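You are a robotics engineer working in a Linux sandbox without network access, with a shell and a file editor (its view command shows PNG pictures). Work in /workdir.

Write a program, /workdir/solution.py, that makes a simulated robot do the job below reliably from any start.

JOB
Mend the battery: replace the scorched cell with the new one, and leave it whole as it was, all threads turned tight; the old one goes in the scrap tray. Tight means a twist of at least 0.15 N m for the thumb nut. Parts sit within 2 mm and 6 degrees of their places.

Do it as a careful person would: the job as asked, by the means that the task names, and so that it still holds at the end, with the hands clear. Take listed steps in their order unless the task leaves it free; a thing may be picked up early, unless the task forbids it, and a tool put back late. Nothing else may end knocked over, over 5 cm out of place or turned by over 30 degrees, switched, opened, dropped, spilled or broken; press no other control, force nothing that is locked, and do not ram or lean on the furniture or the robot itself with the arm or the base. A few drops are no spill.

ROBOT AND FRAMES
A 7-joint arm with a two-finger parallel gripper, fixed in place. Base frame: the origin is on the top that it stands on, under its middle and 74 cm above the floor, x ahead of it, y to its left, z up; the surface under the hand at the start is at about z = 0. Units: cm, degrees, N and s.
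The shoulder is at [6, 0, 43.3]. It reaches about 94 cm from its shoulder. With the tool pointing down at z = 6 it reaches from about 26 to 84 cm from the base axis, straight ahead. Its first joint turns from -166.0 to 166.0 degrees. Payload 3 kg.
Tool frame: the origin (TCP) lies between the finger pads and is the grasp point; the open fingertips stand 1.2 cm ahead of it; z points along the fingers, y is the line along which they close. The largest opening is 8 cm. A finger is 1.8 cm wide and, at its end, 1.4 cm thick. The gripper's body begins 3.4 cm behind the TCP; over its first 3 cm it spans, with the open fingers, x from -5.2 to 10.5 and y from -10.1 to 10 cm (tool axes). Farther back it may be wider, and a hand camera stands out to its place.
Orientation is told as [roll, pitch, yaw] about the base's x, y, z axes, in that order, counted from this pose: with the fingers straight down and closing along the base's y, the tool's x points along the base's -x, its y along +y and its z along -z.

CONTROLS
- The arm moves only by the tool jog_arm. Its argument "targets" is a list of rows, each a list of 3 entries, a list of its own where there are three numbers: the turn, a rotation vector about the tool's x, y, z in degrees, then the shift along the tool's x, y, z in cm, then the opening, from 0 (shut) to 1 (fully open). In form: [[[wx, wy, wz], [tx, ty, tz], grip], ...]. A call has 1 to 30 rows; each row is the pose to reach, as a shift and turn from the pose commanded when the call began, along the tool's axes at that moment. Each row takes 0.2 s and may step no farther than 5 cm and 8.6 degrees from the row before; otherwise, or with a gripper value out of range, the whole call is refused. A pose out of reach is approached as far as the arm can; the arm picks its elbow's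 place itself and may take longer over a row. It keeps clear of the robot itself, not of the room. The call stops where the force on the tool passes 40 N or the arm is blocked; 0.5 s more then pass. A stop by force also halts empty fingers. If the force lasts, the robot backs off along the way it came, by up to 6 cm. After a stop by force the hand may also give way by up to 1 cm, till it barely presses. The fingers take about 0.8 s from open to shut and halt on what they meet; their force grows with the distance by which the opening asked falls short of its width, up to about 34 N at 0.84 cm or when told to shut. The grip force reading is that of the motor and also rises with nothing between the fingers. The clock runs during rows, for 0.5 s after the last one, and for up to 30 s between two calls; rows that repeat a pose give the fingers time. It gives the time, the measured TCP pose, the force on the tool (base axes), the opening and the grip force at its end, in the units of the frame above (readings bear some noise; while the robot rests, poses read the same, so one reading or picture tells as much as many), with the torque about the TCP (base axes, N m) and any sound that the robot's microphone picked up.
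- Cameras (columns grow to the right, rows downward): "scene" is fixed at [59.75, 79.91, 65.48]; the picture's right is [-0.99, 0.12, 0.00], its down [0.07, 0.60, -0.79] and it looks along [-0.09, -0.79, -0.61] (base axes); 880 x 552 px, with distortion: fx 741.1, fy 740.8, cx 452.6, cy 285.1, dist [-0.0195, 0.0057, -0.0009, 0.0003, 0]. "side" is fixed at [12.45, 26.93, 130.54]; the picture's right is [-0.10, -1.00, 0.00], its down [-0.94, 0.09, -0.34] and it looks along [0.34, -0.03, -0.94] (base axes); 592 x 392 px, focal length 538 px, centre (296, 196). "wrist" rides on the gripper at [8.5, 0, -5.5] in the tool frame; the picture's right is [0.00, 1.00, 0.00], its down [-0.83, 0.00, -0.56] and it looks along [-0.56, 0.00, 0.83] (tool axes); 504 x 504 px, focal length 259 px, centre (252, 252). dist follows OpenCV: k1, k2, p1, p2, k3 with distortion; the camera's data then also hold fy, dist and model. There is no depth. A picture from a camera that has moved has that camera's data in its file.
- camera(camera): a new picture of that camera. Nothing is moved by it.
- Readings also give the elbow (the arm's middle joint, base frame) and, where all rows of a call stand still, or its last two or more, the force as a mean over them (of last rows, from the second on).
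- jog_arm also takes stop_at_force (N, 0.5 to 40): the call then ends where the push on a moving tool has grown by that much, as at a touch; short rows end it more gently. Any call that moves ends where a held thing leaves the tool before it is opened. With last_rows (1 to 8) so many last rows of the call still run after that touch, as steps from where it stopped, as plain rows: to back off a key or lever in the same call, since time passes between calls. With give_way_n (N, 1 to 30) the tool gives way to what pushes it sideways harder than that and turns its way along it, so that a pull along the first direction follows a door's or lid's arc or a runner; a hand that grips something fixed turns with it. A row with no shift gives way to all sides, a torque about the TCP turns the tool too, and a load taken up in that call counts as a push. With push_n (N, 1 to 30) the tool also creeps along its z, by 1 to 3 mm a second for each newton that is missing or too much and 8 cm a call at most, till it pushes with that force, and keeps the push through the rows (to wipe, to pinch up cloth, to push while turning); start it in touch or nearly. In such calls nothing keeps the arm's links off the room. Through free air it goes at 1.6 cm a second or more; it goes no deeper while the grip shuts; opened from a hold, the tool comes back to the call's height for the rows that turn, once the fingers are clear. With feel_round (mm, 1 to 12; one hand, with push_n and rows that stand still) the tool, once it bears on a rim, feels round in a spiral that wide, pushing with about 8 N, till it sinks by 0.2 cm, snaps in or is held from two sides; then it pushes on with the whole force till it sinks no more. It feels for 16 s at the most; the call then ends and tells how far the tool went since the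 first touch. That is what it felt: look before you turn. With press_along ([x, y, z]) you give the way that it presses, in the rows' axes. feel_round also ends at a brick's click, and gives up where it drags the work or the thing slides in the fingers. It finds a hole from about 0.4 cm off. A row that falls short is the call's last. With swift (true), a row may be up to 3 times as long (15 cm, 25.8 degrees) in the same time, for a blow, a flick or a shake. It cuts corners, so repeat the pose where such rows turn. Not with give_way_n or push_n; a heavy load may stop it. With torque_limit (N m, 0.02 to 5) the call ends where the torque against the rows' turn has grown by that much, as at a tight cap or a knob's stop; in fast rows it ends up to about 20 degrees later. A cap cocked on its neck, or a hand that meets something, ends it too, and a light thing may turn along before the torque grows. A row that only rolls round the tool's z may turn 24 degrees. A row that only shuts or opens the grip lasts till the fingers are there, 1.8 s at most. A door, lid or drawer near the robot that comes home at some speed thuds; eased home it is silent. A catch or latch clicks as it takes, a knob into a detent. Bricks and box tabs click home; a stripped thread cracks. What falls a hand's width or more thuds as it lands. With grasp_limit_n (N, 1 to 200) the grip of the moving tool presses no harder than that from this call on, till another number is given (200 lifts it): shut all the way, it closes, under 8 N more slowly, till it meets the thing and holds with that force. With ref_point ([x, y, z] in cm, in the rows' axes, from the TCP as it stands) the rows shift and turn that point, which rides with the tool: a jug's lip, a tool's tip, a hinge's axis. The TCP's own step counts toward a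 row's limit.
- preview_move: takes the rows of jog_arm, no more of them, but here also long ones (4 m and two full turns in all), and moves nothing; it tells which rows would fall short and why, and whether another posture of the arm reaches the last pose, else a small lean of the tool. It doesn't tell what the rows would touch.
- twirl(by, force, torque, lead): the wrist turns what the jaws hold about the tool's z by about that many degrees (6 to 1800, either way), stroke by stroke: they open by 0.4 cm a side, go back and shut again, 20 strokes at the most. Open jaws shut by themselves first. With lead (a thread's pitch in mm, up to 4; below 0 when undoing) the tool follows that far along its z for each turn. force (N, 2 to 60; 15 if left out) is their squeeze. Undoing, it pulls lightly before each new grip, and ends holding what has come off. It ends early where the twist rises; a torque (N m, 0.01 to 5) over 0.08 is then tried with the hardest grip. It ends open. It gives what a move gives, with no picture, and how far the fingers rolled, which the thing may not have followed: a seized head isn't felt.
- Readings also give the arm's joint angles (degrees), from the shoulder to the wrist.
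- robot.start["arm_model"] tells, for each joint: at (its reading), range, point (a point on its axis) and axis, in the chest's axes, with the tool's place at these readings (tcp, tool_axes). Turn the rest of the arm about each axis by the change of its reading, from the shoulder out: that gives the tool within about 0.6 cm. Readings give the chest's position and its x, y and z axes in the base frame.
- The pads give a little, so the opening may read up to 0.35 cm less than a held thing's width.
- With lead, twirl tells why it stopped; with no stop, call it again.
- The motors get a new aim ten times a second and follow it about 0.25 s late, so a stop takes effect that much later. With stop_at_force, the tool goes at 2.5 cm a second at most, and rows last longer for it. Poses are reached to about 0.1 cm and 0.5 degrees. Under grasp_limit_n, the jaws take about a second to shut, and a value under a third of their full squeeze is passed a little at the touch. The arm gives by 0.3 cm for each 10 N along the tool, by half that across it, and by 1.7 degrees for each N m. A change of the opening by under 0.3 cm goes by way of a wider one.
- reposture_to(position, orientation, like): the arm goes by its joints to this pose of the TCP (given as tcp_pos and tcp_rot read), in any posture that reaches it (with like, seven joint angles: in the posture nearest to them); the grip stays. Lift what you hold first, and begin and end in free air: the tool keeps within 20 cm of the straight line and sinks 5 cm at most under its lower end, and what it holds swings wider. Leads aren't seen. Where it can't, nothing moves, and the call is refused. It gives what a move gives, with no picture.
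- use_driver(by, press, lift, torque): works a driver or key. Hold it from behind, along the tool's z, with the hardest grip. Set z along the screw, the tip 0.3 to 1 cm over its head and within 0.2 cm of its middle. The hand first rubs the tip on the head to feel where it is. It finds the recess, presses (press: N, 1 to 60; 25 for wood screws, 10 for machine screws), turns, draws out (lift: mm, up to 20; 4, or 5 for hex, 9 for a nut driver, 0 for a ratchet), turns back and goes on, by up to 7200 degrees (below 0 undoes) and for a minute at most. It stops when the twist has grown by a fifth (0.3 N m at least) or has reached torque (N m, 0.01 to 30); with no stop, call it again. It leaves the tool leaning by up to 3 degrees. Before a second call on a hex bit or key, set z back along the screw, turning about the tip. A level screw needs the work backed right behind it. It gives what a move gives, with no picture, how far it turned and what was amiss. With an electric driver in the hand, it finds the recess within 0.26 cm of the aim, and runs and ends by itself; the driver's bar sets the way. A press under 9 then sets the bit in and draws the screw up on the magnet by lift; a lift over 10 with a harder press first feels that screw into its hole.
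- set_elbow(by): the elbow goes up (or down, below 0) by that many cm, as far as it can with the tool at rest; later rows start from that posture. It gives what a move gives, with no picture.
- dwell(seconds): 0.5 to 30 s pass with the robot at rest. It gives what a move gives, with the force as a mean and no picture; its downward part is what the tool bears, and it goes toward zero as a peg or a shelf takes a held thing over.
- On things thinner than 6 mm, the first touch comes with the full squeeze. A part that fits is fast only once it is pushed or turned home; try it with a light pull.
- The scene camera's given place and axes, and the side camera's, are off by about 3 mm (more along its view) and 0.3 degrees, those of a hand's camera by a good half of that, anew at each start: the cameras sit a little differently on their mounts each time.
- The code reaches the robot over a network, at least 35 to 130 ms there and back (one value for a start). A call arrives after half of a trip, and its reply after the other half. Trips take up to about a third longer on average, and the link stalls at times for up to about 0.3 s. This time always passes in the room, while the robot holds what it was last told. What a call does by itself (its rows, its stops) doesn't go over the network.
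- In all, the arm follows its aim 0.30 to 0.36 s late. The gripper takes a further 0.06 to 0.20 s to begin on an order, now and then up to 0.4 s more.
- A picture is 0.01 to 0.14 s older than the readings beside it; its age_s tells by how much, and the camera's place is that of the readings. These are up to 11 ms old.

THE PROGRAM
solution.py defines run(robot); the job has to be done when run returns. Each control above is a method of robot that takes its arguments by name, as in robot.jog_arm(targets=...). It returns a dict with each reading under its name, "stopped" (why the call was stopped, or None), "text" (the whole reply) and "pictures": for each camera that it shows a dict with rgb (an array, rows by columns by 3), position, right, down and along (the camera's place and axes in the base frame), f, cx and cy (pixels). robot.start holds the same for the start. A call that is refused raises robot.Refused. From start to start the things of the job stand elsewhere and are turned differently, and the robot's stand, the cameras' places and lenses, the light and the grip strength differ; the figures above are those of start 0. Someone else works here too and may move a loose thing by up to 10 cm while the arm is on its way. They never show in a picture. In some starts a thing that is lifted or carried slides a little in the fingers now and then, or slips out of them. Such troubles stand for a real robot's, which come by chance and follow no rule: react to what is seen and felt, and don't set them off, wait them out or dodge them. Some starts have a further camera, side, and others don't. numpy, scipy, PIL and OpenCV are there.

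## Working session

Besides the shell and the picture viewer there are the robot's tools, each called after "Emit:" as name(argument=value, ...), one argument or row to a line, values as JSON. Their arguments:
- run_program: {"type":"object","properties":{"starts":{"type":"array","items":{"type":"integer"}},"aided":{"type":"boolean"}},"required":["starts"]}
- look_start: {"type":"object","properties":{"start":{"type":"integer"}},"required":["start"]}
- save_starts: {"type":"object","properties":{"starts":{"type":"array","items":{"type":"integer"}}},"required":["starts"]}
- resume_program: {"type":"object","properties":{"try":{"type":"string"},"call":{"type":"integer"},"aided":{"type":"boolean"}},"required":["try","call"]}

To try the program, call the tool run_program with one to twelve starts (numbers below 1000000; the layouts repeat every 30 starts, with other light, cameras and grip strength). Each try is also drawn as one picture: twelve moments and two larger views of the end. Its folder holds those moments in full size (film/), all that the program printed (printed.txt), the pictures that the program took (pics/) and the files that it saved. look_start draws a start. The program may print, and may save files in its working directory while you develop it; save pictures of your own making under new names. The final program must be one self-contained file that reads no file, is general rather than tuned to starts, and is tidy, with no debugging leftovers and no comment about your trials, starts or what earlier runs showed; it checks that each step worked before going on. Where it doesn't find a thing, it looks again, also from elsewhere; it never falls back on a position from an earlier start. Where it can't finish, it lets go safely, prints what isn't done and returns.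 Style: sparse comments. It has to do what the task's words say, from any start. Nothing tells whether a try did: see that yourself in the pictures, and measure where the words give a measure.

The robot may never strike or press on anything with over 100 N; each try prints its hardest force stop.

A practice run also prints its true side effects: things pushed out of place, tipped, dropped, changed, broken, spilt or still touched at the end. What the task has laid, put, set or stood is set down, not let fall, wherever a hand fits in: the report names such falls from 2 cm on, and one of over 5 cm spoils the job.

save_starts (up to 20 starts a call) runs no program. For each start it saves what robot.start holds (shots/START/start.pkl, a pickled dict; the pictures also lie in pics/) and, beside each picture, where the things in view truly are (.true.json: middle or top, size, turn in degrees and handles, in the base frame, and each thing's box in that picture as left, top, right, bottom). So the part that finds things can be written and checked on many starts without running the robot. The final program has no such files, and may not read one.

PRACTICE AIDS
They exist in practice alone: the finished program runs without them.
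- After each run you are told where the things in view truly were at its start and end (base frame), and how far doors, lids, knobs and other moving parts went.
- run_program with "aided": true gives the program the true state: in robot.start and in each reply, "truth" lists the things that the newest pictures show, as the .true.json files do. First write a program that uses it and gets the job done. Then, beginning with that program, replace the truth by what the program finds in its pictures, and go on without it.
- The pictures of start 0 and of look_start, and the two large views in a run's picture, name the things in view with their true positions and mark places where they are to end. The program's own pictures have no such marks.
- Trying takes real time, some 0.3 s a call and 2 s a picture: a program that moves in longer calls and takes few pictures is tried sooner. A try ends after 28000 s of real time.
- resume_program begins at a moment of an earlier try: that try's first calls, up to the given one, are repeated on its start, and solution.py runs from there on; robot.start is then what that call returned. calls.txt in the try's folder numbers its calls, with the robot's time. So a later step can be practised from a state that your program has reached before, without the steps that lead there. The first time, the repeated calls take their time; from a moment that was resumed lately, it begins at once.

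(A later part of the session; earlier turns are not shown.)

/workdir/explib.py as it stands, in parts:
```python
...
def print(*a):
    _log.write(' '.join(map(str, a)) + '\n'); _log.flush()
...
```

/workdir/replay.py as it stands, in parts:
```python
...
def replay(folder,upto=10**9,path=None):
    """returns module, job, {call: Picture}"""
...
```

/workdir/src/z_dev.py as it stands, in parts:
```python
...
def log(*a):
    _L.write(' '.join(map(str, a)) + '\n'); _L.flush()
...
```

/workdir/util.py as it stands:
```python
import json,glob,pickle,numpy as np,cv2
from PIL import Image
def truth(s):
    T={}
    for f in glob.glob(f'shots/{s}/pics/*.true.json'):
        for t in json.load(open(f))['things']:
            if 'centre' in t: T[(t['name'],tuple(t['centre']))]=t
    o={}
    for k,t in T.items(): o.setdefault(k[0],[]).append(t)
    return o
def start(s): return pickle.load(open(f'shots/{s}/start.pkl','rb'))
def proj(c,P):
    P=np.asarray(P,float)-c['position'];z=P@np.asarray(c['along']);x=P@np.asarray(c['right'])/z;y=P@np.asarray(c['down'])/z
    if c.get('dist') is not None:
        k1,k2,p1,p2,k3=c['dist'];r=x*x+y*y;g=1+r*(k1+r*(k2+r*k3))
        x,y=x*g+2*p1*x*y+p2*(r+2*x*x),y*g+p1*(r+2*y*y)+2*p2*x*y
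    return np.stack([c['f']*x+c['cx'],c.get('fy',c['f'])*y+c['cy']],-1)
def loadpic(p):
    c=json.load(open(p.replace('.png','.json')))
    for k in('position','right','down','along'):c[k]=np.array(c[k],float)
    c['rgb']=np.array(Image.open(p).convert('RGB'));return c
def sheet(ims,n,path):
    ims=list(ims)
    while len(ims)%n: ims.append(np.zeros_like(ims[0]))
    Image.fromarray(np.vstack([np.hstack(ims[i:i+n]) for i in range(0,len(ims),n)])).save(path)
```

View /workdir/view/a.png

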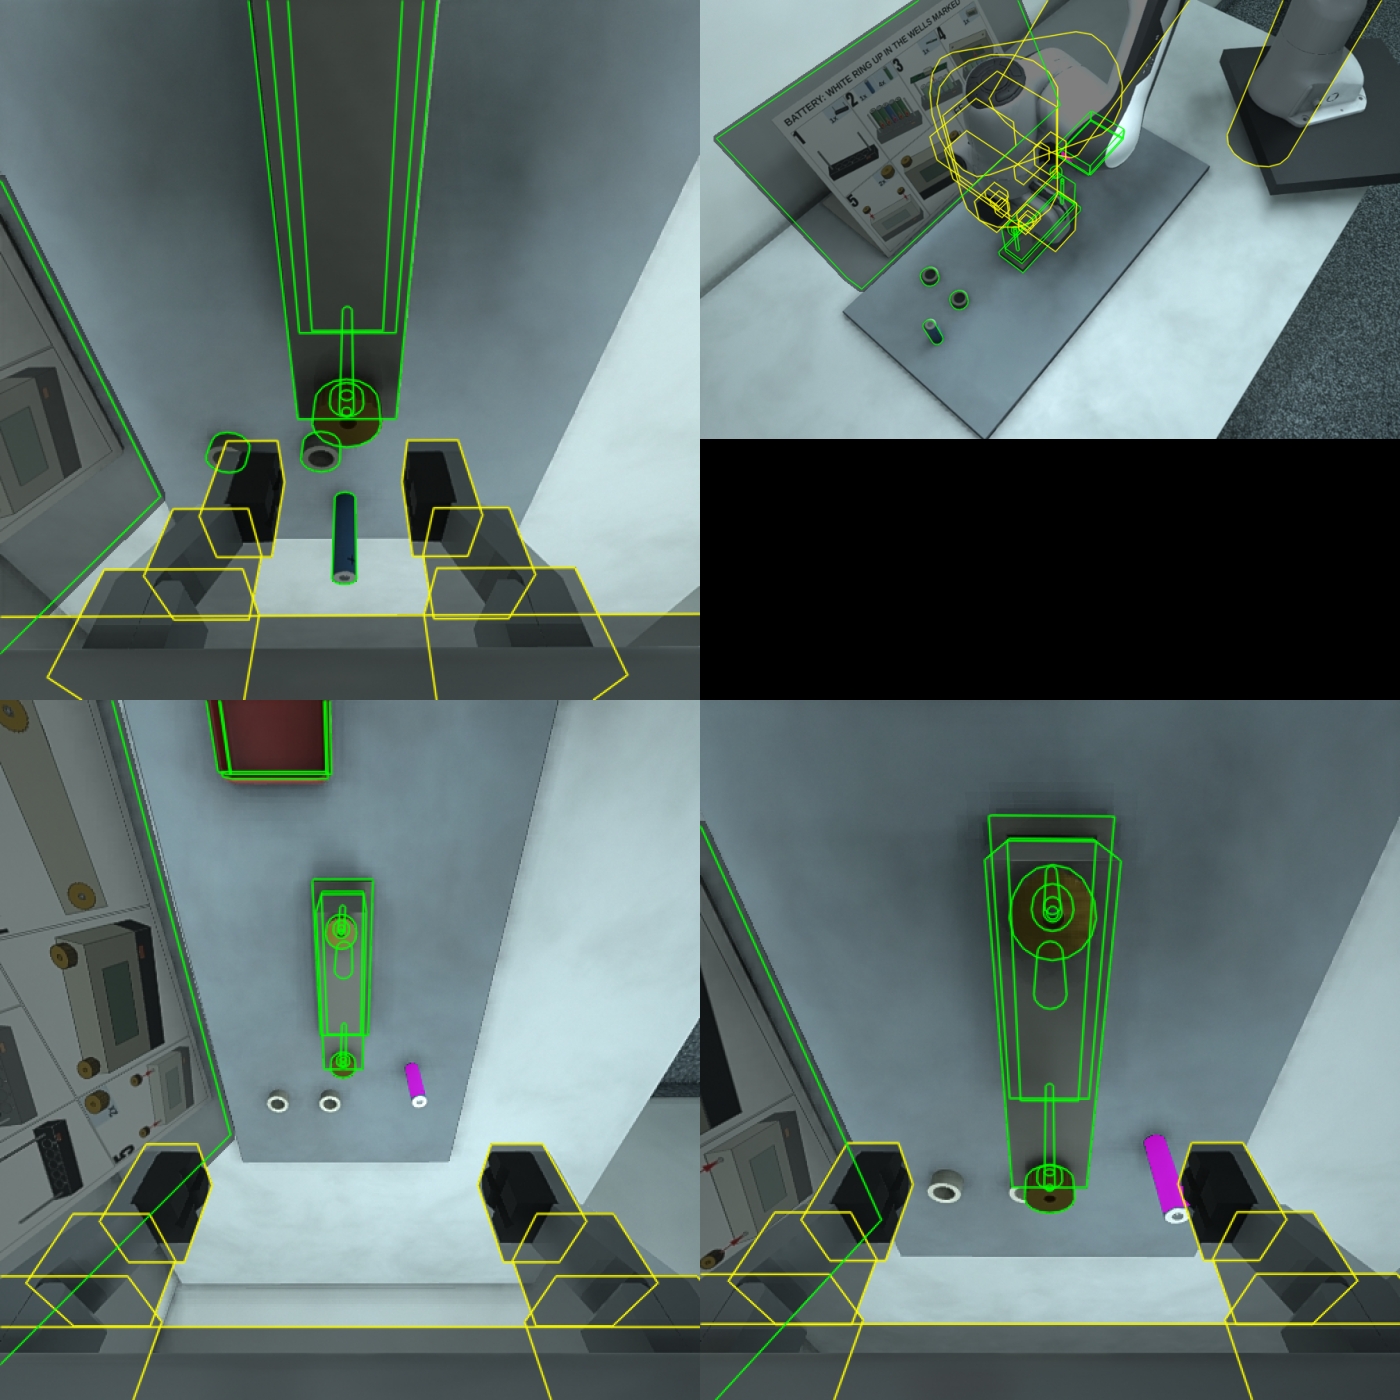

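Emit:
run_program(
  starts=[1,2,3,5,6,7,8,9],
  aided=true,
)

```text
start 1: the program ran to its end; ended at 1209 s after 402 calls; force stops 0; side effects: none; picture: runs/012_start1/film.png
truly, at the start (base frame, cm): new cell middle [53.0, 30.5, 4.7], turned -14.0 degrees; pack cover middle [49.1, 14.5, 7.0], turned -135.0 degrees; thumb nut middle [53.5, 18.9, 11.0], turned -135.0 degrees; thumb nut middle [44.8, 10.1, 11.0], turned -135.0 degrees; pack scrap top [37.5, -4.2, 1.8], turned -135.0 degrees; scrap tray middle [37.5, -4.2, 2.7], turned -135.0 degrees; leaflet middle [68.5, -6.1, 13.3], turned -135.0 degrees; cell holder middle [49.1, 14.5, 6.3], turned -135.0 degrees; grey work board middle [49.1, 14.5, 1.4], turned -135.0 degrees
truly, at the end (base frame, cm): new cell middle [49.1, 14.6, 5.1], turned -14.0 degrees; pack cover middle [49.2, 14.5, 7.0], turned -136.0 degrees; thumb nut middle [53.5, 18.8, 11.0], turned -10.0 degrees; thumb nut middle [44.7, 10.1, 11.0], turned 1.0 degrees; scorched cell middle [37.2, -5.9, 2.7], turned -77.0 degrees; pack scrap top [37.5, -4.2, 1.8], turned -135.0 degrees; cell holder middle [49.1, 14.5, 6.3], turned -135.0 degrees; grey work board middle [49.1, 14.5, 1.4], turned -135.0 degrees; scrap tray middle [37.5, -4.2, 2.7], turned -135.0 degrees; leaflet middle [68.5, -6.1, 13.3], turned -135.0 degrees

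start 2: the program ran to its end; ended at 265 s after 65 calls; force stops 0; side effects: none; picture: runs/012_start2/film.png
truly, at the start (base frame, cm): new cell middle [71.6, 32.6, 4.7], turned -15.0 degrees; pack cover middle [59.8, 18.0, 7.0], turned -135.0 degrees; thumb nut middle [64.1, 22.4, 11.0], turned -135.0 degrees; thumb nut middle [55.4, 13.6, 11.0], turned -135.0 degrees; pack scrap top [48.1, -0.7, 1.8], turned -135.0 degrees; scrap tray middle [48.1, -0.7, 2.7], turned -135.0 degrees; leaflet middle [78.6, -3.4, 13.3], turned -134.0 degrees
truly, at the end (base frame, cm): new cell middle [71.6, 32.6, 4.7], turned -15.0 degrees; pack cover middle [59.7, 18.0, 7.0], turned -135.0 degrees; thumb nut middle [64.1, 22.4, 11.0], turned -135.0 degrees; thumb nut middle [49.3, 13.8, 2.1], turned 54.0 degrees; pack scrap top [48.1, -0.7, 1.8], turned -135.0 degrees; cell holder middle [59.7, 18.0, 6.3], turned -135.0 degrees; scrap tray middle [48.1, -0.7, 2.7], turned -135.0 degrees; grey work board middle [59.7, 18.0, 1.4], turned -135.0 degrees; leaflet middle [78.6, -3.4, 13.3], turned -134.0 degrees
not done: it slipped out of the fingers

start 3: the program ran to its end; ended at 731 s after 287 calls; force stops 0; side effects: pack new is still touched; picture: runs/012_start3/film.png
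truly, at the start (base frame, cm): new cell middle [65.3, 33.7, 4.7], turned 33.0 degrees; pack cover middle [59.8, 18.0, 7.0], turned -135.0 degrees; thumb nut middle [64.1, 22.4, 11.0], turned -135.0 degrees; thumb nut middle [55.4, 13.6, 11.0], turned -135.0 degrees; pack scrap top [47.7, 18.1, 1.8], turned -142.0 degrees; scrap tray middle [47.7, 18.1, 2.7], turned -142.0 degrees; cell holder middle [59.8, 18.0, 6.3], turned -135.0 degrees; grey work board middle [59.8, 18.0, 1.4], turned -135.0 degrees
truly, at the end (base frame, cm): battery cell middle [62.7, 21.1, 5.1], turned -135.0 degrees; battery cell middle [61.2, 19.5, 5.1], turned -128.0 degrees; new cell middle [59.7, 18.1, 11.6], turned 34.0 degrees; battery cell middle [58.2, 16.5, 5.1], turned -135.0 degrees; battery cell middle [56.7, 15.0, 5.1], turned -135.0 degrees; contact plate middle [55.9, 33.2, 2.1], turned -135.0 degrees; pack cover middle [50.2, 2.2, 4.6], turned 135.0 degrees; thumb nut middle [72.5, 22.3, 2.1], turned 40.0 degrees; scorched cell middle [47.5, 17.6, 2.7], turned -23.0 degrees; pack scrap top [47.7, 18.1, 1.8], turned -142.0 degrees; cell holder middle [59.7, 18.0, 6.3], turned -135.0 degrees; grey work board middle [59.7, 18.0, 1.4], turned -135.0 degrees; scrap tray middle [47.7, 18.1, 2.7], turned -142.0 degrees; leaflet middle [79.5, -1.7, 13.3], turned -135.0 degrees
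not done: it does not go in

start 5: the program ran to its end; ended at 1269 s after 464 calls; force stops 0; side effects: none; picture: runs/012_start5/film.png
truly, at the start (base frame, cm): new cell middle [74.8, 39.8, 4.7], turned -11.0 degrees; pack cover middle [56.2, 21.6, 7.0], turned -135.0 degrees; thumb nut middle [60.6, 26.0, 11.0], turned -135.0 degrees; thumb nut middle [51.8, 17.2, 11.0], turned -135.0 degrees; pack scrap top [44.5, 2.8, 1.8], turned -135.0 degrees; cell holder middle [56.2, 21.6, 6.3], turned -135.0 degrees; grey work board middle [56.2, 21.6, 1.4], turned -135.0 degrees; scrap tray middle [44.5, 2.8, 2.7], turned -135.0 degrees; leaflet middle [76.0, 1.8, 13.3], turned -135.0 degrees
truly, at the end (base frame, cm): new cell middle [56.2, 21.5, 5.1], turned -12.0 degrees; pack cover middle [56.1, 21.6, 7.0], turned -136.0 degrees; thumb nut middle [60.6, 25.9, 11.0], turned -2.0 degrees; thumb nut middle [51.8, 17.2, 11.0], turned -1.0 degrees; pack scrap top [44.5, 2.8, 1.8], turned -135.0 degrees; cell holder middle [56.2, 21.6, 6.3], turned -135.0 degrees; grey work board middle [56.2, 21.6, 1.4], turned -135.0 degrees; scrap tray middle [44.5, 2.8, 2.7], turned -135.0 degrees; leaflet middle [76.0, 1.8, 13.3], turned -135.0 degrees

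start 6: the program ran to its end; ended at 706 s after 263 calls; force stops 0; side effects: pack new is still touched; picture: runs/012_start6/film.png
truly, at the start (base frame, cm): new cell middle [61.1, 34.4, 4.7], turned -6.0 degrees; pack cover middle [59.8, 25.1, 7.0], turned -135.0 degrees; thumb nut middle [64.1, 29.5, 11.0], turned -135.0 degrees; thumb nut middle [55.4, 20.7, 11.0], turned -135.0 degrees; pack scrap top [52.5, 12.7, 1.8], turned 138.0 degrees; scrap tray middle [52.5, 12.7, 2.7], turned 138.0 degrees; leaflet middle [79.5, 5.3, 13.3], turned -135.0 degrees; cell holder middle [59.8, 25.1, 6.3], turned -135.0 degrees; grey work board middle [59.8, 25.1, 1.4], turned -135.0 degrees
truly, at the end (base frame, cm): battery cell middle [62.8, 28.2, 5.1], turned -135.0 degrees; battery cell middle [61.3, 26.5, 5.1], turned -124.0 degrees; new cell middle [59.7, 25.1, 11.7], turned -34.0 degrees; battery cell middle [58.2, 23.6, 5.1], turned -135.0 degrees; battery cell middle [56.7, 22.0, 5.1], turned -135.0 degrees; contact plate middle [72.6, 29.3, 2.1], turned 135.0 degrees; pack cover middle [55.8, 40.2, 4.6], turned -135.0 degrees; thumb nut middle [49.6, 29.6, 2.1], turned -58.0 degrees; thumb nut middle [44.9, 22.9, 2.1], turned 42.0 degrees; scorched cell middle [53.5, 12.7, 2.7], turned 47.0 degrees; cell holder middle [59.7, 25.1, 6.3], turned -135.0 degrees; grey work board middle [59.7, 25.1, 1.4], turned -135.0 degrees; scrap tray middle [52.5, 12.7, 2.7], turned 138.0 degrees; leaflet middle [79.5, 5.3, 13.3], turned -135.0 degrees
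not done: it does not go in

start 7: the program ran to its end; ended at 271 s after 69 calls; force stops 0; side effects: none; picture: runs/012_start7/film.png
truly, at the start (base frame, cm): new cell middle [68.2, 41.9, 4.7], turned -147.0 degrees; pack cover middle [59.8, 25.1, 7.0], turned -135.0 degrees; thumb nut middle [64.1, 29.5, 11.0], turned -135.0 degrees; thumb nut middle [55.4, 20.7, 11.0], turned -135.0 degrees; pack scrap top [48.1, 6.4, 1.8], turned -135.0 degrees
truly, at the end (base frame, cm): new cell middle [68.2, 41.9, 4.7], turned -147.0 degrees; pack cover middle [59.7, 25.1, 7.0], turned -135.0 degrees; thumb nut middle [64.1, 29.5, 11.0], turned -135.0 degrees; thumb nut middle [47.0, 20.9, 2.1], turned 28.0 degrees; pack scrap top [48.1, 6.4, 1.8], turned -135.0 degrees; cell holder middle [59.7, 25.1, 6.3], turned -135.0 degrees; scrap tray middle [48.1, 6.4, 2.7], turned -135.0 degrees; grey work board middle [59.7, 25.1, 1.4], turned -135.0 degrees; leaflet middle [79.0, 4.7, 13.3], turned -135.0 degrees
not done: it slipped out of the fingers

start 8: the program ran to its end; ended at 1236 s after 401 calls; force stops 0; side effects: none; picture: runs/012_start8/film.png
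truly, at the start (base frame, cm): new cell middle [53.2, 7.5, 4.7], turned -109.0 degrees; pack cover middle [59.8, 18.0, 7.0], turned -135.0 degrees; thumb nut middle [64.1, 22.4, 11.0], turned -135.0 degrees; thumb nut middle [55.4, 13.6, 11.0], turned -135.0 degrees; pack scrap top [48.1, -0.7, 1.8], turned -135.0 degrees; scrap tray middle [48.1, -0.7, 2.7], turned -135.0 degrees; leaflet middle [79.5, -1.7, 13.3], turned -135.0 degrees; cell holder middle [59.8, 18.0, 6.3], turned -135.0 degrees
truly, at the end (base frame, cm): new cell middle [59.8, 18.0, 5.1], turned -109.0 degrees; pack cover middle [59.8, 17.9, 7.0], turned -135.0 degrees; thumb nut middle [64.1, 22.4, 11.0], turned 1.0 degrees; thumb nut middle [55.4, 13.6, 11.0], turned -39.0 degrees; scorched cell middle [48.1, -0.6, 2.7], turned -14.0 degrees; pack scrap top [48.1, -0.7, 1.8], turned -135.0 degrees; cell holder middle [59.7, 18.0, 6.3], turned -135.0 degrees; grey work board middle [59.7, 18.0, 1.4], turned -135.0 degrees; scrap tray middle [48.1, -0.7, 2.7], turned -135.0 degrees; leaflet middle [79.5, -1.7, 13.3], turned -135.0 degrees

start 9: the program ran to its end; ended at 740 s after 293 calls; force stops 0; side effects: pack new is still touched; picture: runs/012_start9/film.png
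truly, at the start (base frame, cm): new cell middle [75.2, 44.2, 4.7], turned -151.0 degrees; pack cover middle [56.2, 28.6, 7.0], turned -135.0 degrees; thumb nut middle [60.6, 33.0, 11.0], turned -135.0 degrees; thumb nut middle [51.8, 24.3, 11.0], turned -135.0 degrees; pack scrap top [44.5, 9.9, 1.8], turned -135.0 degrees; scrap tray middle [44.5, 9.9, 2.7], turned -135.0 degrees; cell holder middle [56.2, 28.6, 6.3], turned -135.0 degrees; grey work board middle [56.2, 28.6, 1.4], turned -135.0 degrees; leaflet middle [76.0, 8.9, 13.3], turned -135.0 degrees
truly, at the end (base frame, cm): battery cell middle [59.2, 31.7, 5.1], turned -135.0 degrees; battery cell middle [57.7, 30.1, 5.1], turned -125.0 degrees; new cell middle [55.9, 28.3, 11.6], turned -148.0 degrees; battery cell middle [54.6, 27.2, 5.1], turned -132.0 degrees; battery cell middle [53.1, 25.6, 5.1], turned -135.0 degrees; contact plate middle [56.1, 45.6, 2.1], turned -135.0 degrees; pack cover middle [40.7, 30.0, 4.6], turned -135.0 degrees; thumb nut middle [60.6, 41.4, 2.1], turned 37.0 degrees; thumb nut middle [43.5, 24.4, 2.1], turned 41.0 degrees; cell holder middle [56.1, 28.6, 6.3], turned -135.0 degrees; grey work board middle [56.2, 28.7, 1.4], turned -135.0 degrees; scrap tray middle [44.5, 9.9, 2.7], turned -135.0 degrees; leaflet middle [76.0, 8.9, 13.3], turned -135.0 degrees
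not done: it does not go in
```

```bash
cd /workdir; for s in 2 7; do echo == $s; grep -B12 -A8 '!! ' runs/012_start$s/log.txt | cut -c1-300; done; python3 - <<'E'
import json
for s in (2,7):
    for l in open(f'runs/012_start{s}/replies.txt'):
        n,k,d=json.loads(l)
        if d.get('stopped') and n=='jog_arm': print(s,len(k['targets']),d['text'], list(d))
E
```

```text
== 2
50 remove/unscrew/reach_for/settle jog_a t 73.0 [55.41, 13.64, 11.72] [0.2, -0.2, 45.1] op 3.52 Fz 0.0 j5 [40.4, 23.6] 
51 remove/unscrew twirl t 140.8 [55.32, 13.68, 11.96] [0.2, -0.2, -115.3] op 3.48 Fz 0.4 j5 [-50.8, 28.1] fingers rolled: -920.0|strokes: 6
52 remove/unscrew twirl t 216.6 [55.26, 13.65, 12.2] [-0.1, 0.6, -115.4] op 3.48 Fz 0.5 j5 [-56.3, 31.0] fingers rolled: -900.0|strokes: 6
53 remove/unscrew twirl t 248.5 [55.31, 13.6, 12.83] [-0.4, 0.6, -115.2] op 2.17 Fz -0.9 j5 [-56.0, 32.3] fingers rolled: -360.0|strokes: 3|stopped: it has come off its thread and is still held
54 remove/unscrew/take/check_load/look wrist
   TRUTH thumb nut [55.3, 13.7, 12.0] yaw -117.0 tilt 0
   . refine nut [55.43 13.8  12.1 ] yaw 45.0 up [-0.01 -0.03  1.  ] d [ 0.09  0.12 -0.01] q 0.92
   . refine nut [55.65 14.31 12.32] yaw 43.9 up [0.15 0.32 0.93] d [-0.03 -0.08 -0.2 ] q 0.42
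   # check_load nut [55.43 13.8  12.1 ] yaw 45.0 up [-0.01 -0.03  1.  ] in hand [0.22 0.02 0.73] [-0.37  1.32  0.  ] cpu 0.1
55 remove/unscrew/lift_out/creep jog_a t 250.4 [55.3, 13.62, 14.3] [-0.4, 0.6, -115.1] op 2.17 Fz -1.0 j5 [-53.9, 33.2] 
56 remove/unscrew/unwind jog_a t 252.6 [55.29, 13.6, 14.22] [-0.3, -0.3, 142.6] op 2.17 Fz -0.5 j5 [-35.1, 25.0] 
57 remove/park/set_down/travel/move jog_a t 256.8 [47.11, 13.89, 14.31] [-0.3, 0.6, 45.8] op 0.02 Fz 0.0 j5 [-16.3, 14.3] heard: thud|stopped in row 16: the held thing left the tool; the commanded pose is now the measured one
   !! Setback it slipped out of the fingers
58 look wrist
   TRUTH thumb nut [49.3, 13.8, 2.1] yaw 54.0 tilt 0
59 rise/move jog_a t 258.6 [47.11, 13.88, 14.46] [-0.3, 0.6, 45.8] op 0.02 Fz -0.1 j5 [-16.1, 14.6] 
60 look wrist
61 look_on/look scene
62 look_on/look side
63  dwell t 264.7 [47.1, 13.88, 14.46] [-0.3, 0.6, 45.8] op 0.02 Fz -0.6 j5 [-16.1, 14.6] 
64 look_on/look scene
== 7
54 remove/unscrew/lift_out/creep jog_a t 250.0 [55.23, 20.74, 14.26] [0.4, -0.1, -105.7] op 2.15 Fz 0.3 j5 [-55.1, 36.3] 
55 remove/unscrew/unwind jog_a t 252.3 [55.22, 20.74, 14.36] [0.2, 0.4, 150.0] op 2.15 Fz -0.7 j5 [-36.7, 28.1] 
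56 remove/park/set_down/travel/move jog_a t 256.6 [47.02, 20.88, 14.27] [0.5, -0.2, 45.3] op 2.15 Fz 0.6 j5 [-14.2, 16.0] 
57 remove/park/set_down/travel/move jog_a t 258.2 [47.06, 20.88, 12.98] [0.5, -0.2, 45.3] op 2.15 Fz 0.9 j5 [-15.3, 14.4] 
58 remove/park/set_down/check_load/look wrist
   TRUTH thumb nut [47.0, 20.9, 12.2] yaw 22.0 tilt 1
   . refine nut [46.95 20.84 12.32] yaw -163.9 up [0.02 0.02 1.  ] d [ 0.05  0.07 -0.01] q 0.92
   . refine nut [46.94 20.84 12.32] yaw -163.9 up [0.02 0.02 1.  ] d [-0.02 -0.   -0.01] q 0.92
   # check_load nut [47.09 20.94 12.25] yaw -163.9 up [0.01 0.01 1.  ] in hand [-0.06  0.01  0.73] [ 0.44  1.12 -0.  ] cpu 0.1
59 remove/park/set_down/look scene
60 remove/park/set_down/travel/move jog_a t 260.0 [46.94, 20.81, 13.05] [0.5, -1.0, 45.3] op 2.15 Fz -0.6 j5 [-15.3, 13.1] 
61 remove/park/set_down/move jog_a t 262.9 [47.03, 20.82, 4.92] [0.5, -1.1, 45.3] op 0.0 Fz 0.5 j5 [-18.8, 3.9] stopped in row 7: the held thing left the tool; the commanded pose is now the measured one
   !! Setback it slipped out of the fingers
62 look wrist
   TRUTH thumb nut [47.0, 20.9, 2.1] yaw 28.0 tilt 0
63 rise/move jog_a t 264.8 [46.97, 20.89, 14.41] [0.5, -1.1, 45.3] op 0.0 Fz -1.0 j5 [-14.4, 14.8] 
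64 look wrist
65 look_on/look scene
66 look_on/look side
67  dwell t 270.6 [46.97, 20.9, 14.4] [0.5, -1.1, 45.3] op 0.0 Fz -0.3 j5 [-14.4, 14.8] 
68 look_on/look scene
2 16 time: 256.8
tcp_pos: [47.11, 13.89, 14.31]
tcp_rot: [-0.3, 0.6, 45.8]
contact_force: [-1.2, 0.4, 0.0]
wrist_torque: [-0.02, -0.01, 0.0]
opening: 0.02
gripper_force: 25.6
joint angles: [5.2, 19.2, 10.5, 147.7, -16.3, 14.3, -14.9]
elbow: [23.86, 3.31, 70.55]
joints allow a turn about the tool's z of: [190.0, -230.0]
chest position: [0.0, 0.01, 43.3]
chest axes: [[1.0, 0.0, 0.0], [0.0, 1.0, 0.0], [0.0, 0.0, 1.0]]
heard: thud
stopped in row 16: the held thing left the tool; the commanded pose is now the measured one ['stopped', 'text', 'time', 'tcp_pos', 'tcp_rot', 'contact_force', 'wrist_torque', 'opening', 'gripper_force', 'joint angles', 'elbow', "joints allow a turn about the tool's z of", 'chest position', 'chest axes', 'heard', 'stopped in row 16', 'truth', 'pics']
7 7 time: 262.9
tcp_pos: [47.03, 20.82, 4.92]
tcp_rot: [0.5, -1.1, 45.3]
contact_force: [-0.6, 0.5, 0.5]
wrist_torque: [-0.02, -0.02, -0.02]
opening: 0.0
gripper_force: 31.4
joint angles: [19.4, 38.2, 3.5, 137.4, -18.8, 3.9, -4.4]
elbow: [30.6, 8.78, 62.89]
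joints allow a turn about the tool's z of: [190.0, -240.0]
chest position: [0.0, 0.01, 43.31]
chest axes: [[1.0, 0.0, 0.0], [0.0, 1.0, 0.0], [0.0, 0.0, 1.0]]
stopped in row 7: the held thing left the tool; the commanded pose is now the measured one ['stopped', 'text', 'time', 'tcp_pos', 'tcp_rot', 'contact_force', 'wrist_torque', 'opening', 'gripper_force', 'joint angles', 'elbow', "joints allow a turn about the tool's z of", 'chest position', 'chest axes', 'stopped in row 7', 'truth', 'pics']
```

```bash
cd /workdir && for s in 3 6 9; do echo == $s; grep -B38 -A2 '!! ' runs/012_start$s/log.txt | grep -v settle | cut -c1-200; done
```

```text
== 3
253 refit/insert/creep jog_a t 690.6 [59.96, 18.34, 10.02] [0.3, -4.2, 45.2] op 1.71 Fz -0.4 j5 [-13.8, 17.3] stopped in row 5: the force on the tool changed by as much as was asked; the commanded pos
254 refit/insert/creep jog_a t 692.1 [59.95, 18.35, 10.02] [0.3, -4.2, 45.2] op 1.71 Fz 1.6 j5 [-13.8, 17.3] stopped in row 5: the force on the tool changed by as much as was asked; the commanded pose
255 refit/insert/creep jog_a t 693.0 [60.0, 18.32, 10.34] [0.3, -4.2, 45.2] op 1.71 Fz -0.4 j5 [-13.6, 17.7] 
256 refit/insert/check_load/look wrist
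   . refine new cell [59.76 18.13  7.57] yaw 45.3 up [-0. -0.  1.] d [-0.    0.03  0.03] q 0.68
   . refine new cell [59.79 18.16  7.57] yaw 45.3 up [-0.01 -0.01  1.  ] d [-0.12 -0.09  0.01] q 0.68
   # check_load new cell [59.76 18.09  7.62] yaw 45.3 up [0. 0. 1.] in hand [ 0.53 -0.01  2.68] [ 0.33  4.57 -0.  ] cpu 0.1
258 refit/insert/creep jog_a t 696.0 [60.11, 18.19, 10.03] [0.6, -4.6, 45.2] op 1.71 Fz 0.6 j5 [-13.5, 17.0] stopped in row 3: the force on the tool changed by as much as was asked; the commanded pose
259 refit/insert/creep jog_a t 697.5 [60.11, 18.2, 10.02] [0.6, -4.7, 45.2] op 1.71 Fz 1.0 j5 [-13.5, 16.9] stopped in row 4: the force on the tool changed by as much as was asked; the commanded pose 
260 refit/insert/creep jog_a t 698.4 [60.06, 18.07, 10.37] [0.5, -4.7, 45.2] op 1.71 Fz -1.5 j5 [-13.4, 17.2] 
261 refit/insert/check_load/look wrist
   . refine new cell [59.83 17.91  7.61] yaw 45.3 up [-0.01 -0.02  1.  ] d [-0.01 -0.    0.01] q 0.63
   . refine new cell [59.78 17.86  7.49] yaw 45.3 up [0.03 0.02 1.  ] d [ 0.12  0.13 -0.09] q 0.64
   # check_load new cell [59.82 17.86  7.66] yaw 45.3 up [-0.01 -0.01  1.  ] in hand [ 0.54 -0.    2.68] [ 0.36  4.04 -0.  ] cpu 0.1
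265 refit/insert/creep jog_a t 704.0 [60.28, 18.65, 10.03] [0.2, -4.2, 45.2] op 1.71 Fz 0.6 j5 [-13.7, 17.7] stopped in row 5: the force on the tool changed by as much as was asked; the commanded pose
266 refit/insert/creep jog_a t 705.6 [60.23, 18.57, 10.04] [0.3, -4.2, 45.2] op 1.71 Fz 0.1 j5 [-13.7, 17.6] stopped in row 5: the force on the tool changed by as much as was asked; the commanded pose
267 refit/insert/creep jog_a t 706.6 [60.07, 18.57, 10.32] [0.3, -4.2, 45.2] op 1.71 Fz -0.1 j5 [-13.7, 17.7] 
268 refit/insert/check_load/look wrist
   TRUTH new cell [60.0, 18.5, 7.4] yaw 33.0 tilt 3
   . refine new cell [59.77 18.28  7.62] yaw 45.3 up [0.01 0.01 1.  ] d [-0.06 -0.1   0.06] q 0.64
   . refine new cell [59.8  18.31  7.61] yaw 45.3 up [0. 0. 1.] d [-0.17 -0.21  0.04] q 0.66
   # check_load new cell [59.77 18.24  7.67] yaw 45.3 up [0.01 0.01 1.  ] in hand [ 0.64 -0.03  2.61] [ 0.36  5.22 -0.  ] cpu 0.1
275 refit/insert/creep jog_a t 716.5 [59.85, 18.19, 9.22] [0.4, -5.5, 45.3] op 1.71 Fz -0.3 j5 [-13.8, 14.7] 
276 refit/insert/creep jog_a t 718.0 [59.88, 18.18, 8.11] [0.4, -5.5, 45.2] op 1.71 Fz -0.4 j5 [-14.1, 13.9] 
277 refit/insert/creep jog_a t 719.5 [59.9, 18.2, 8.04] [0.4, -5.5, 45.2] op 1.71 Fz 0.7 j5 [-14.1, 13.8] stopped in row 5: the force on the tool changed by as much as was asked; the commanded pose no
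278 refit/insert/creep jog_a t 721.1 [59.91, 18.22, 8.05] [0.5, -4.9, 45.2] op 1.71 Fz 0.5 j5 [-14.1, 14.7] stopped in row 5: the force on the tool changed by as much as was asked; the commanded pose 
279 refit/insert/creep jog_a t 722.8 [59.8, 18.15, 10.32] [0.5, -4.8, 45.2] op 1.71 Fz -0.3 j5 [-13.4, 16.6] 
   !! Setback it does not go in
280 look wrist
   TRUTH new cell [59.7, 18.1, 7.4] yaw 33.0 tilt 2
== 6
230 refit/insert/creep jog_a t 667.8 [59.97, 25.52, 9.93] [-0.1, -2.8, 45.5] op 1.71 Fz 0.5 j5 [-14.8, 22.1] stopped in row 3: the force on the tool changed by as much as was asked; the commanded pose
231 refit/insert/creep jog_a t 669.2 [60.02, 25.52, 9.93] [0.2, -2.5, 45.1] op 1.71 Fz 0.2 j5 [-14.4, 22.6] stopped in row 4: the force on the tool changed by as much as was asked; the commanded pose 
232 refit/insert/creep jog_a t 670.1 [60.02, 25.53, 10.16] [0.2, -2.5, 45.1] op 1.71 Fz 0.1 j5 [-14.4, 22.9] 
233 refit/insert/check_load/look wrist
   . refine new cell [59.77 25.22  7.47] yaw 15.0 up [0.01 0.01 1.  ] d [-0.04  0.01 -0.03] q 0.61
   . refine new cell [59.77 25.23  7.48] yaw 15.0 up [0. 0. 1.] d [-0.1  -0.05 -0.02] q 0.62
   # check_load new cell [59.64 25.15  7.55] yaw 15.0 up [0.01 0.01 1.  ] in hand [ 0.65 -0.01  2.58] [ 0.13  3.47 -0.  ] cpu 0.1
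236 refit/insert/creep jog_a t 674.1 [60.23, 25.3, 9.92] [0.1, -3.2, 45.6] op 1.71 Fz 1.6 j5 [-14.6, 21.8] stopped in row 3: the force on the tool changed by as much as was asked; the commanded pose n
237 refit/insert/creep jog_a t 675.7 [60.23, 25.29, 9.92] [-0.2, -3.6, 45.1] op 1.71 Fz 0.5 j5 [-14.7, 21.0] stopped in row 5: the force on the tool changed by as much as was asked; the commanded pose
238 refit/insert/creep jog_a t 676.6 [60.23, 25.3, 10.23] [-0.3, -3.5, 45.1] op 1.71 Fz -0.8 j5 [-14.7, 21.3] 
239 refit/insert/check_load/look wrist
   TRUTH battery cell [61.4, 26.7, 5.1] yaw -125.0 tilt 180
   . refine new cell [60.04 25.01  7.53] yaw 14.9 up [-0.02 -0.    1.  ] d [0.02 0.   0.  ] q 0.59
   . refine new cell [60.04 25.01  7.53] yaw 14.9 up [-0.02 -0.    1.  ] d [-0.06 -0.07 -0.  ] q 0.60
   # check_load new cell [59.91 24.94  7.61] yaw 14.9 up [-0.01 -0.    1.  ] in hand [ 0.64 -0.02  2.58] [ 0.1   3.04 -0.  ] cpu 0.1
242 refit/insert/creep jog_a t 680.7 [60.31, 25.61, 9.95] [0.1, -3.3, 45.6] op 1.71 Fz 0.1 j5 [-14.5, 21.9] stopped in row 4: the force on the tool changed by as much as was asked; the commanded pose 
243 refit/insert/creep jog_a t 682.4 [60.38, 25.62, 9.94] [0.1, -3.0, 45.6] op 1.71 Fz 0.8 j5 [-14.5, 22.3] stopped in row 6: the force on the tool changed by as much as was asked; the commanded pose 
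244 refit/insert/creep jog_a t 683.3 [60.33, 25.61, 10.23] [0.1, -3.0, 45.6] op 1.71 Fz 0.3 j5 [-14.5, 22.6] 
245 refit/insert/check_load/look wrist
   TRUTH new cell [60.2, 25.5, 7.4] yaw -34.0 tilt 3
   . refine new cell [60.05 25.25  7.62] yaw 15.4 up [0.01 0.01 1.  ] d [-0.06 -0.06  0.09] q 0.74
   . refine new cell [60.06 25.26  7.66] yaw 15.4 up [-0.01 -0.    1.  ] d [-0.19 -0.19  0.01] q 0.73
   # check_load new cell [59.93 25.18  7.7 ] yaw 15.5 up [0.01 0.01 1.  ] in hand [ 0.72 -0.02  2.49] [ 0.06  4.   -0.  ] cpu 0.1
251 refit/insert/creep jog_a t 691.9 [59.93, 25.2, 9.07] [-0.2, -4.1, 45.1] op 1.71 Fz -0.4 j5 [-14.9, 19.2] 
252 refit/insert/creep jog_a t 693.4 [59.91, 25.23, 7.95] [-0.3, -4.0, 45.1] op 1.71 Fz 0.4 j5 [-15.3, 18.3] 
253 refit/insert/creep jog_a t 694.7 [59.93, 25.25, 7.95] [-0.3, -4.1, 45.1] op 1.71 Fz 0.3 j5 [-15.3, 18.3] stopped in row 4: the force on the tool changed by as much as was asked; the commanded pose
254 refit/insert/creep jog_a t 696.3 [60.0, 25.23, 7.94] [0.1, -3.7, 45.6] op 1.71 Fz 1.6 j5 [-15.1, 19.1] stopped in row 5: the force on the tool changed by as much as was asked; the commanded pose n
255 refit/insert/creep jog_a t 698.0 [59.95, 25.21, 10.21] [0.1, -3.7, 45.6] op 1.71 Fz -0.3 j5 [-14.6, 20.9] 
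   !! Setback it does not go in
256 look wrist
   TRUTH new cell [59.9, 25.1, 7.4] yaw -34.0 tilt 2
== 9
   TRUTH new cell [55.9, 28.7, 7.7] yaw -149.0 tilt 8
   . refine new cell [56.03 28.84  7.57] yaw 45.4 up [-0.    0.01  1.  ] d [-0.1  -0.07 -0.02] q 0.50
   . refine new cell [56.07 28.89  7.53] yaw 45.4 up [-0.    0.01  1.  ] d [-0.11 -0.07 -0.05] q 0.55
   # check_load new cell [55.96 28.77  7.53] yaw 45.4 up [0.01 0.   1.  ] in hand [1.23 0.01 2.86] [-0.01 33.4   0.  ] cpu 0.1
267 refit/insert/creep jog_a t 708.8 [55.89, 28.09, 9.96] [0.3, -33.5, 45.4] op 1.7 Fz 1.5 j5 [-14.9, -26.8] stopped in row 9: the force on the tool changed by as much as was asked; the commanded pose
268 refit/insert/creep jog_a t 710.3 [55.9, 28.12, 9.96] [0.1, -33.3, 45.0] op 1.7 Fz 1.6 j5 [-14.0, -26.8] stopped in row 4: the force on the tool changed by as much as was asked; the commanded pose 
269 refit/insert/creep jog_a t 711.4 [55.87, 28.07, 10.66] [0.1, -33.2, 45.1] op 1.7 Fz -0.2 j5 [-14.1, -26.2] 
270 refit/insert/check_load/look wrist
   TRUTH new cell [56.2, 28.4, 7.8] yaw -149.0 tilt 8
   . refine new cell [56.33 28.56  7.65] yaw 45.4 up [-0.01  0.    1.  ] d [-0.01 -0.02  0.05] q 0.55
   . refine new cell [56.39 28.61  7.63] yaw 45.4 up [0.01 0.02 1.  ] d [-0.02 -0.04  0.08] q 0.48
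   # check_load new cell [56.23 28.44  7.64] yaw 45.4 up [-0. -0.  1.] in hand [1.22 0.   2.81] [-0.03 32.96  0.  ] cpu 0.1
274 refit/insert/creep jog_a t 717.4 [56.0, 28.47, 9.86] [-0.3, -32.8, 45.8] op 1.7 Fz 0.9 j5 [-13.7, -25.8] stopped in row 8: the force on the tool changed by as much as was asked; the commanded pose
275 refit/insert/creep jog_a t 718.8 [56.02, 28.45, 9.86] [0.1, -33.0, 45.0] op 1.7 Fz 0.7 j5 [-13.6, -26.2] stopped in row 3: the force on the tool changed by as much as was asked; the commanded pose
276 refit/insert/creep jog_a t 719.9 [56.0, 28.52, 10.68] [0.1, -33.1, 45.1] op 1.7 Fz -0.8 j5 [-13.6, -25.6] 
277 refit/insert/check_load/look wrist
   TRUTH new cell [56.3, 28.8, 7.8] yaw -149.0 tilt 8
   TRUTH battery cell [54.7, 27.3, 5.1] yaw -133.0 tilt 180
   . refine new cell [56.45 29.    7.68] yaw 45.4 up [-0.01  0.    1.  ] d [-0.01 -0.01  0.01] q 0.78
   . refine new cell [56.48 29.03  7.68] yaw 45.4 up [-0.01 -0.    1.  ] d [-0.01 -0.01 -0.01] q 0.75
   # check_load new cell [56.34 28.88  7.67] yaw 45.4 up [-0. -0.  1.] in hand [1.23 0.01 2.79] [-0.03 32.81  0.  ] cpu 0.1
281 refit/insert/creep jog_a t 726.2 [55.68, 28.14, 9.65] [-0.3, -32.7, 45.8] op 1.7 Fz 0.4 j5 [-13.8, -26.5] 
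282 refit/insert/creep jog_a t 727.7 [55.69, 28.17, 8.64] [-0.3, -32.9, 45.8] op 1.7 Fz 4.1 j5 [-13.8, -27.4] 
283 refit/insert/creep jog_a t 729.3 [55.73, 28.18, 8.53] [-0.2, -32.6, 45.8] op 1.7 Fz 0.3 j5 [-13.7, -27.0] stopped in row 5: the force on the tool changed by as much as was asked; the commanded pos
284 refit/insert/creep jog_a t 731.0 [55.71, 28.16, 8.51] [-0.3, -32.7, 45.7] op 1.7 Fz 0.9 j5 [-13.6, -27.3] stopped in row 6: the force on the tool changed by as much as was asked; the commanded pos
285 refit/insert/creep jog_a t 732.7 [55.68, 28.1, 10.63] [-0.3, -32.9, 45.7] op 1.7 Fz 0.0 j5 [-14.1, -26.0] 
   !! Setback it does not go in
286 look wrist
   TRUTH new cell [55.9, 28.3, 7.7] yaw -148.0 tilt 7
```

```bash
cd /workdir && for s in 3 9; do echo == $s; awk '/refit\/pick/{f=1} f' runs/012_start$s/log.txt | grep -v "settle jog" | head -42 | cut -c1-170; done
cat > t5.py <<'E'
from replay import *
import re
ims=[]
for f in ('012_start3','012_start9'):
    L=open(f'runs/{f}/log.txt').read()
    ks=[int(x) for x in re.findall(r'^(\d+) refit/(?:pick/take|insert)/check_load/look',L,re.M)][:3]
    m,job,P=replay('runs/'+f,ks[-1])
    for k in ks: ims.append(np.clip(P[k].rgb*1.8,0,255).astype(np.uint8))
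sheet(ims,3,'view/a.png')
E
python3 t5.py
```

```text
== 3
187 refit/pick/reach_for/travel/move jog_a t 612.0 [65.37, 33.7, 14.49] [-0.3, 0.1, 45.1] op 3.03 Fz 0.1 j5 [-13.6, 40.9] 
188 refit/pick/reach_for/look wrist
189 refit/pick/reach_for/look scene
190 refit/pick/reach_for/jaws jog_a t 613.8 [65.37, 33.7, 14.48] [-0.3, 0.1, 45.0] op 3.09 Fz -0.5 j5 [-13.6, 40.9] 
191 refit/pick/reach_for/move jog_a t 615.4 [65.32, 33.71, 11.15] [-0.3, 0.1, 45.0] op 3.09 Fz 0.1 j5 [-14.2, 38.4] 
192 refit/pick/reach_for/look wrist
   . refine new cell [65.37 33.72  4.65] yaw 45.1 up [-0.  0.  1.] d [-0.01 -0.05 -0.  ] q 0.77
193 refit/pick/reach_for/move jog_a t 617.0 [65.36, 33.67, 10.42] [-0.3, 0.1, 45.0] op 3.09 Fz -0.6 j5 [-14.4, 38.0] 
194 refit/pick/reach_for/creep jog_a t 618.9 [65.37, 33.69, 7.73] [-0.3, 0.1, 45.0] op 3.09 Fz 0.3 j5 [-14.7, 36.3] 
195 refit/pick/reach_for/settle/move jog_a t 620.4 [65.36, 33.59, 7.62] [-0.3, 0.1, 45.0] op 3.09 Fz -1.1 j5 [-14.8, 36.2] 
197 refit/pick/jaws jog_a t 622.7 [65.38, 33.71, 7.61] [0.0, -0.3, 45.0] op 1.71 Fz 0.4 j5 [-14.6, 35.7] 
198 refit/pick/take/check_load/look wrist
   . refine new cell [65.39 33.76  4.6 ] yaw 45.1 up [-0.01 -0.01  1.  ] d [ 0.    0.05 -0.05] q 0.85
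   . refine new cell [65.43 33.8   4.54] yaw 45.1 up [-0. -0.  1.] d [ 0.01  0.05 -0.11] q 0.84
   # check_load new cell [65.39 33.76  4.6 ] yaw 45.1 up [-0.01 -0.01  1.  ] in hand [-0.03  0.03  3.01] [-0.06 -0.29  0.  ] cpu 0.1
199 refit/move jog_a t 624.4 [65.29, 33.82, 9.15] [0.0, -0.3, 45.0] op 1.71 Fz -0.3 j5 [-14.4, 36.6] 
200 refit/insert/travel/move jog_a t 626.4 [65.39, 33.8, 16.58] [0.1, 0.1, 45.1] op 1.71 Fz -0.5 j5 [-12.8, 42.7] 
201 refit/insert/travel/move jog_a t 629.1 [59.75, 18.08, 16.44] [0.0, -0.3, 45.1] op 1.71 Fz -0.7 j5 [-12.1, 28.6] 
202 refit/insert/check_load/look wrist
   TRUTH new cell [59.7, 18.0, 13.5] yaw 33.0 tilt 0
   . refine new cell [59.83 18.18 13.33] yaw 45.2 up [0. 0. 1.] d [ 0.07  0.05 -0.1 ] q 0.81
   . refine new cell [59.83 18.18 13.33] yaw 45.2 up [0. 0. 1.] d [ 0.11  0.08 -0.1 ] q 0.81
   # check_load new cell [59.83 18.13 13.38] yaw 45.2 up [0.01 0.01 1.  ] in hand [-0.08 -0.02  3.06] [ 0.05  1.01 -0.  ] cpu 0.1
203 refit/insert/settle/move jog_a t 630.9 [59.6, 17.97, 15.26] [-0.1, -1.0, 45.1] op 1.71 Fz -0.7 j5 [-12.6, 26.1] 
209 refit/insert/creep jog_a t 639.3 [59.77, 18.11, 10.66] [0.5, -1.1, 45.5] op 1.71 Fz -0.8 j5 [-13.8, 22.1] 
210 refit/insert/check_load/look wrist
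   TRUTH new cell [59.7, 18.1, 7.7] yaw 34.0 tilt 1
   . refine new cell [59.64 18.03  7.69] yaw 45.6 up [0.02 0.01 1.  ] d [-0.22 -0.23  0.13] q 0.69
   . refine new cell [59.59 17.98  7.98] yaw 45.5 up [-0.03 -0.05  1.  ] d [-0.23 -0.24  0.03] q 0.67
   # check_load new cell [59.64 17.99  7.74] yaw 45.6 up [0.03 0.02 1.  ] in hand [ 0.24 -0.02  2.92] [ 0.11  2.89 -0.  ] cpu 0.1
211 refit/insert/settle/move jog_a t 641.0 [59.83, 18.15, 10.37] [0.5, -2.8, 45.5] op 1.71 Fz -0.4 j5 [-13.7, 19.6] 
216 refit/insert/creep jog_a t 647.5 [59.78, 18.11, 9.99] [0.1, -3.1, 45.1] op 1.71 Fz 1.8 j5 [-14.1, 18.4] stopped in row 7: the force on the tool changed by as much as 
217 refit/insert/creep jog_a t 649.1 [59.8, 18.14, 10.0] [0.4, -2.9, 45.5] op 1.71 Fz 0.8 j5 [-13.9, 19.0] stopped in row 5: the force on the tool changed by as much as w
218 refit/insert/creep jog_a t 650.2 [59.67, 18.18, 10.53] [0.5, -2.8, 45.5] op 1.71 Fz -0.6 j5 [-13.7, 19.5] 
219 refit/insert/check_load/look wrist
   TRUTH new cell [59.7, 18.3, 7.6] yaw 33.0 tilt 2
   . refine new cell [59.48 18.04  7.63] yaw 45.6 up [0.01 0.   1.  ] d [-0.13 -0.13  0.07] q 0.49
   . refine new cell [59.5  18.06  7.62] yaw 45.6 up [ 0. -0.  1.] d [-0.21 -0.21  0.06] q 0.49
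   # check_load new cell [59.48 17.99  7.68] yaw 45.6 up [0.02 0.01 1.  ] in hand [ 0.41 -0.02  2.84] [ 0.2   3.76 -0.  ] cpu 0.1
220 refit/insert/settle/move jog_a t 652.0 [59.85, 18.2, 10.14] [0.0, -3.5, 45.1] op 1.71 Fz -0.4 j5 [-14.0, 18.1] 
223 refit/insert/creep jog_a t 656.1 [59.92, 18.24, 9.98] [0.0, -3.7, 45.1] op 1.71 Fz 0.7 j5 [-14.0, 17.7] stopped in row 7: the force on the tool changed by as much as 
224 refit/insert/creep jog_a t 657.6 [59.92, 18.23, 9.98] [0.0, -3.7, 45.1] op 1.71 Fz 0.5 j5 [-14.0, 17.7] stopped in row 4: the force on the tool changed by as much as 
== 9
190 refit/pick/reach_for/travel/move jog_a t 612.6 [75.41, 44.24, 14.49] [-0.2, -20.2, 45.1] op 3.02 Fz -0.7 j5 [-10.2, 31.2] 
191 refit/pick/reach_for/look wrist
192 refit/pick/reach_for/look scene
193 refit/pick/reach_for/jaws jog_a t 614.4 [75.42, 44.24, 14.49] [-0.2, -20.2, 45.1] op 3.13 Fz 1.0 j5 [-10.2, 31.1] 
194 refit/pick/reach_for/move jog_a t 615.9 [75.4, 44.16, 11.03] [-0.2, -20.2, 45.1] op 3.13 Fz -0.3 j5 [-10.3, 29.9] 
195 refit/pick/reach_for/look wrist
   . refine new cell [75.17 44.26  4.65] yaw 45.1 up [-0. -0.  1.] d [-0.12 -0.03 -0.  ] q 0.85
196 refit/pick/reach_for/move jog_a t 617.5 [75.3, 44.18, 10.42] [-0.2, -20.2, 45.1] op 3.13 Fz -0.4 j5 [-10.3, 29.6] 
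197 refit/pick/reach_for/creep jog_a t 619.4 [75.31, 44.17, 7.75] [-0.2, -20.3, 45.1] op 3.13 Fz 0.5 j5 [-10.3, 29.3] 
198 refit/pick/reach_for/settle/move jog_a t 620.9 [75.31, 44.16, 7.61] [-0.2, -20.2, 45.1] op 3.13 Fz 0.0 j5 [-10.3, 29.3] 
203 refit/pick/jaws jog_a t 626.3 [75.14, 44.29, 7.59] [-0.2, -20.2, 45.1] op 1.7 Fz 0.4 j5 [-10.3, 29.0] 
204 refit/pick/take/check_load/look wrist
   . refine new cell [75.25 44.4   4.62] yaw 45.3 up [-0.01  0.01  1.  ] d [ 0.1   0.12 -0.03] q 0.87
   . refine new cell [75.32 44.46  4.57] yaw 45.3 up [0.   0.02 1.  ] d [ 0.03  0.04 -0.1 ] q 0.82
   # check_load new cell [75.25 44.4   4.62] yaw 45.3 up [-0.01  0.01  1.  ] in hand [0.88 0.01 2.84] [ 0.41 20.03 -0.  ] cpu 0.1
205 refit/move jog_a t 628.0 [75.07, 44.23, 9.07] [-0.1, -19.7, 45.0] op 1.7 Fz -0.3 j5 [-10.3, 29.8] 
206 refit/insert/travel/move jog_a t 630.2 [75.13, 44.31, 18.4] [-0.1, -19.7, 45.0] op 1.7 Fz 0.5 j5 [-9.8, 33.6] 
207 refit/insert/travel/move jog_a t 633.5 [56.12, 28.69, 18.53] [-0.2, -20.1, 45.0] op 1.7 Fz -0.2 j5 [-10.3, 1.7] 
208 refit/insert/travel/move jog_a t 635.0 [56.09, 28.68, 16.55] [-0.2, -20.1, 45.0] op 1.7 Fz -0.6 j5 [-10.8, -0.5] 
209 refit/insert/check_load/look wrist
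   TRUTH new cell [56.1, 28.6, 13.6] yaw -151.0 tilt 1
   . refine new cell [56.32 28.86 13.44] yaw 45.2 up [0.02 0.03 1.  ] d [ 0.13  0.08 -0.14] q 0.85
   . refine new cell [56.33 28.87 13.44] yaw 45.2 up [0.02 0.04 1.  ] d [ 0.13  0.08 -0.15] q 0.86
   # check_load new cell [56.22 28.75 13.47] yaw 45.0 up [0.03 0.03 1.  ] in hand [ 0.93 -0.03  2.94] [-0.07 22.39  0.  ] cpu 0.1
210 refit/insert/settle/move jog_a t 636.7 [55.93, 28.53, 15.17] [-0.3, -22.5, 45.4] op 1.7 Fz -1.2 j5 [-11.4, -5.9] 
213 refit/insert/creep jog_a t 641.3 [55.99, 28.57, 10.8] [-0.3, -22.5, 45.4] op 1.7 Fz -0.7 j5 [-11.3, -10.1] 
214 refit/insert/check_load/look wrist
   TRUTH new cell [56.1, 28.6, 7.8] yaw -150.0 tilt 2
   . refine new cell [56.23 28.79  7.73] yaw 45.6 up [-0.03 -0.01  1.  ] d [-0.08 -0.06  0.02] q 0.51
   . refine new cell [56.18 28.74  7.48] yaw 45.5 up [0.12 0.14 0.98] d [-0.13 -0.11 -0.23] q 0.69
   # check_load new cell [56.08 28.62  7.5 ] yaw 45.5 up [0.13 0.14 0.98] in hand [ 1.17 -0.01  3.09] [ 0.02 33.42 -0.  ] cpu 0.1
215 refit/insert/settle/move jog_a t 643.2 [55.61, 28.11, 10.66] [0.1, -33.2, 45.2] op 1.7 Fz -0.3 j5 [-14.0, -26.4] 
219 refit/insert/creep jog_a t 649.0 [55.7, 28.11, 9.85] [-0.1, -33.6, 45.8] op 1.7 Fz 0.1 j5 [-14.4, -27.4] 
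220 refit/insert/creep jog_a t 650.1 [55.68, 28.13, 9.73] [-0.1, -33.7, 45.8] op 1.7 Fz 0.4 j5 [-14.3, -27.6] stopped in row 3: the force on the tool changed by as much a
221 refit/insert/creep jog_a t 651.2 [55.71, 28.13, 9.73] [0.0, -33.5, 45.6] op 1.7 Fz 0.7 j5 [-14.3, -27.3] stopped in row 3: the force on the tool changed by as much as
222 refit/insert/creep jog_a t 652.5 [55.67, 28.22, 10.84] [0.0, -33.5, 45.6] op 1.7 Fz -1.1 j5 [-14.5, -26.4] 
223 refit/insert/check_load/look wrist
   TRUTH battery cell [57.8, 30.2, 5.1] yaw -132.0 tilt 178
   TRUTH new cell [56.1, 28.6, 8.0] yaw -150.0 tilt 11
   . refine new cell [56.29 28.82  7.79] yaw 45.9 up [-0.01  0.01  1.  ] d [-0.   -0.03  0.16] q 0.87
   . refine new cell [56.48 29.02  7.81] yaw 45.9 up [-0.04 -0.03  1.  ] d [-0.16 -0.18 -0.14] q 0.76
   # check_load new cell [56.19 28.71  7.78] yaw 45.9 up [ 0. -0.  1.] in hand [ 1.1  -0.03  2.94] [-0.03 33.5   0.  ] cpu 0.1
```

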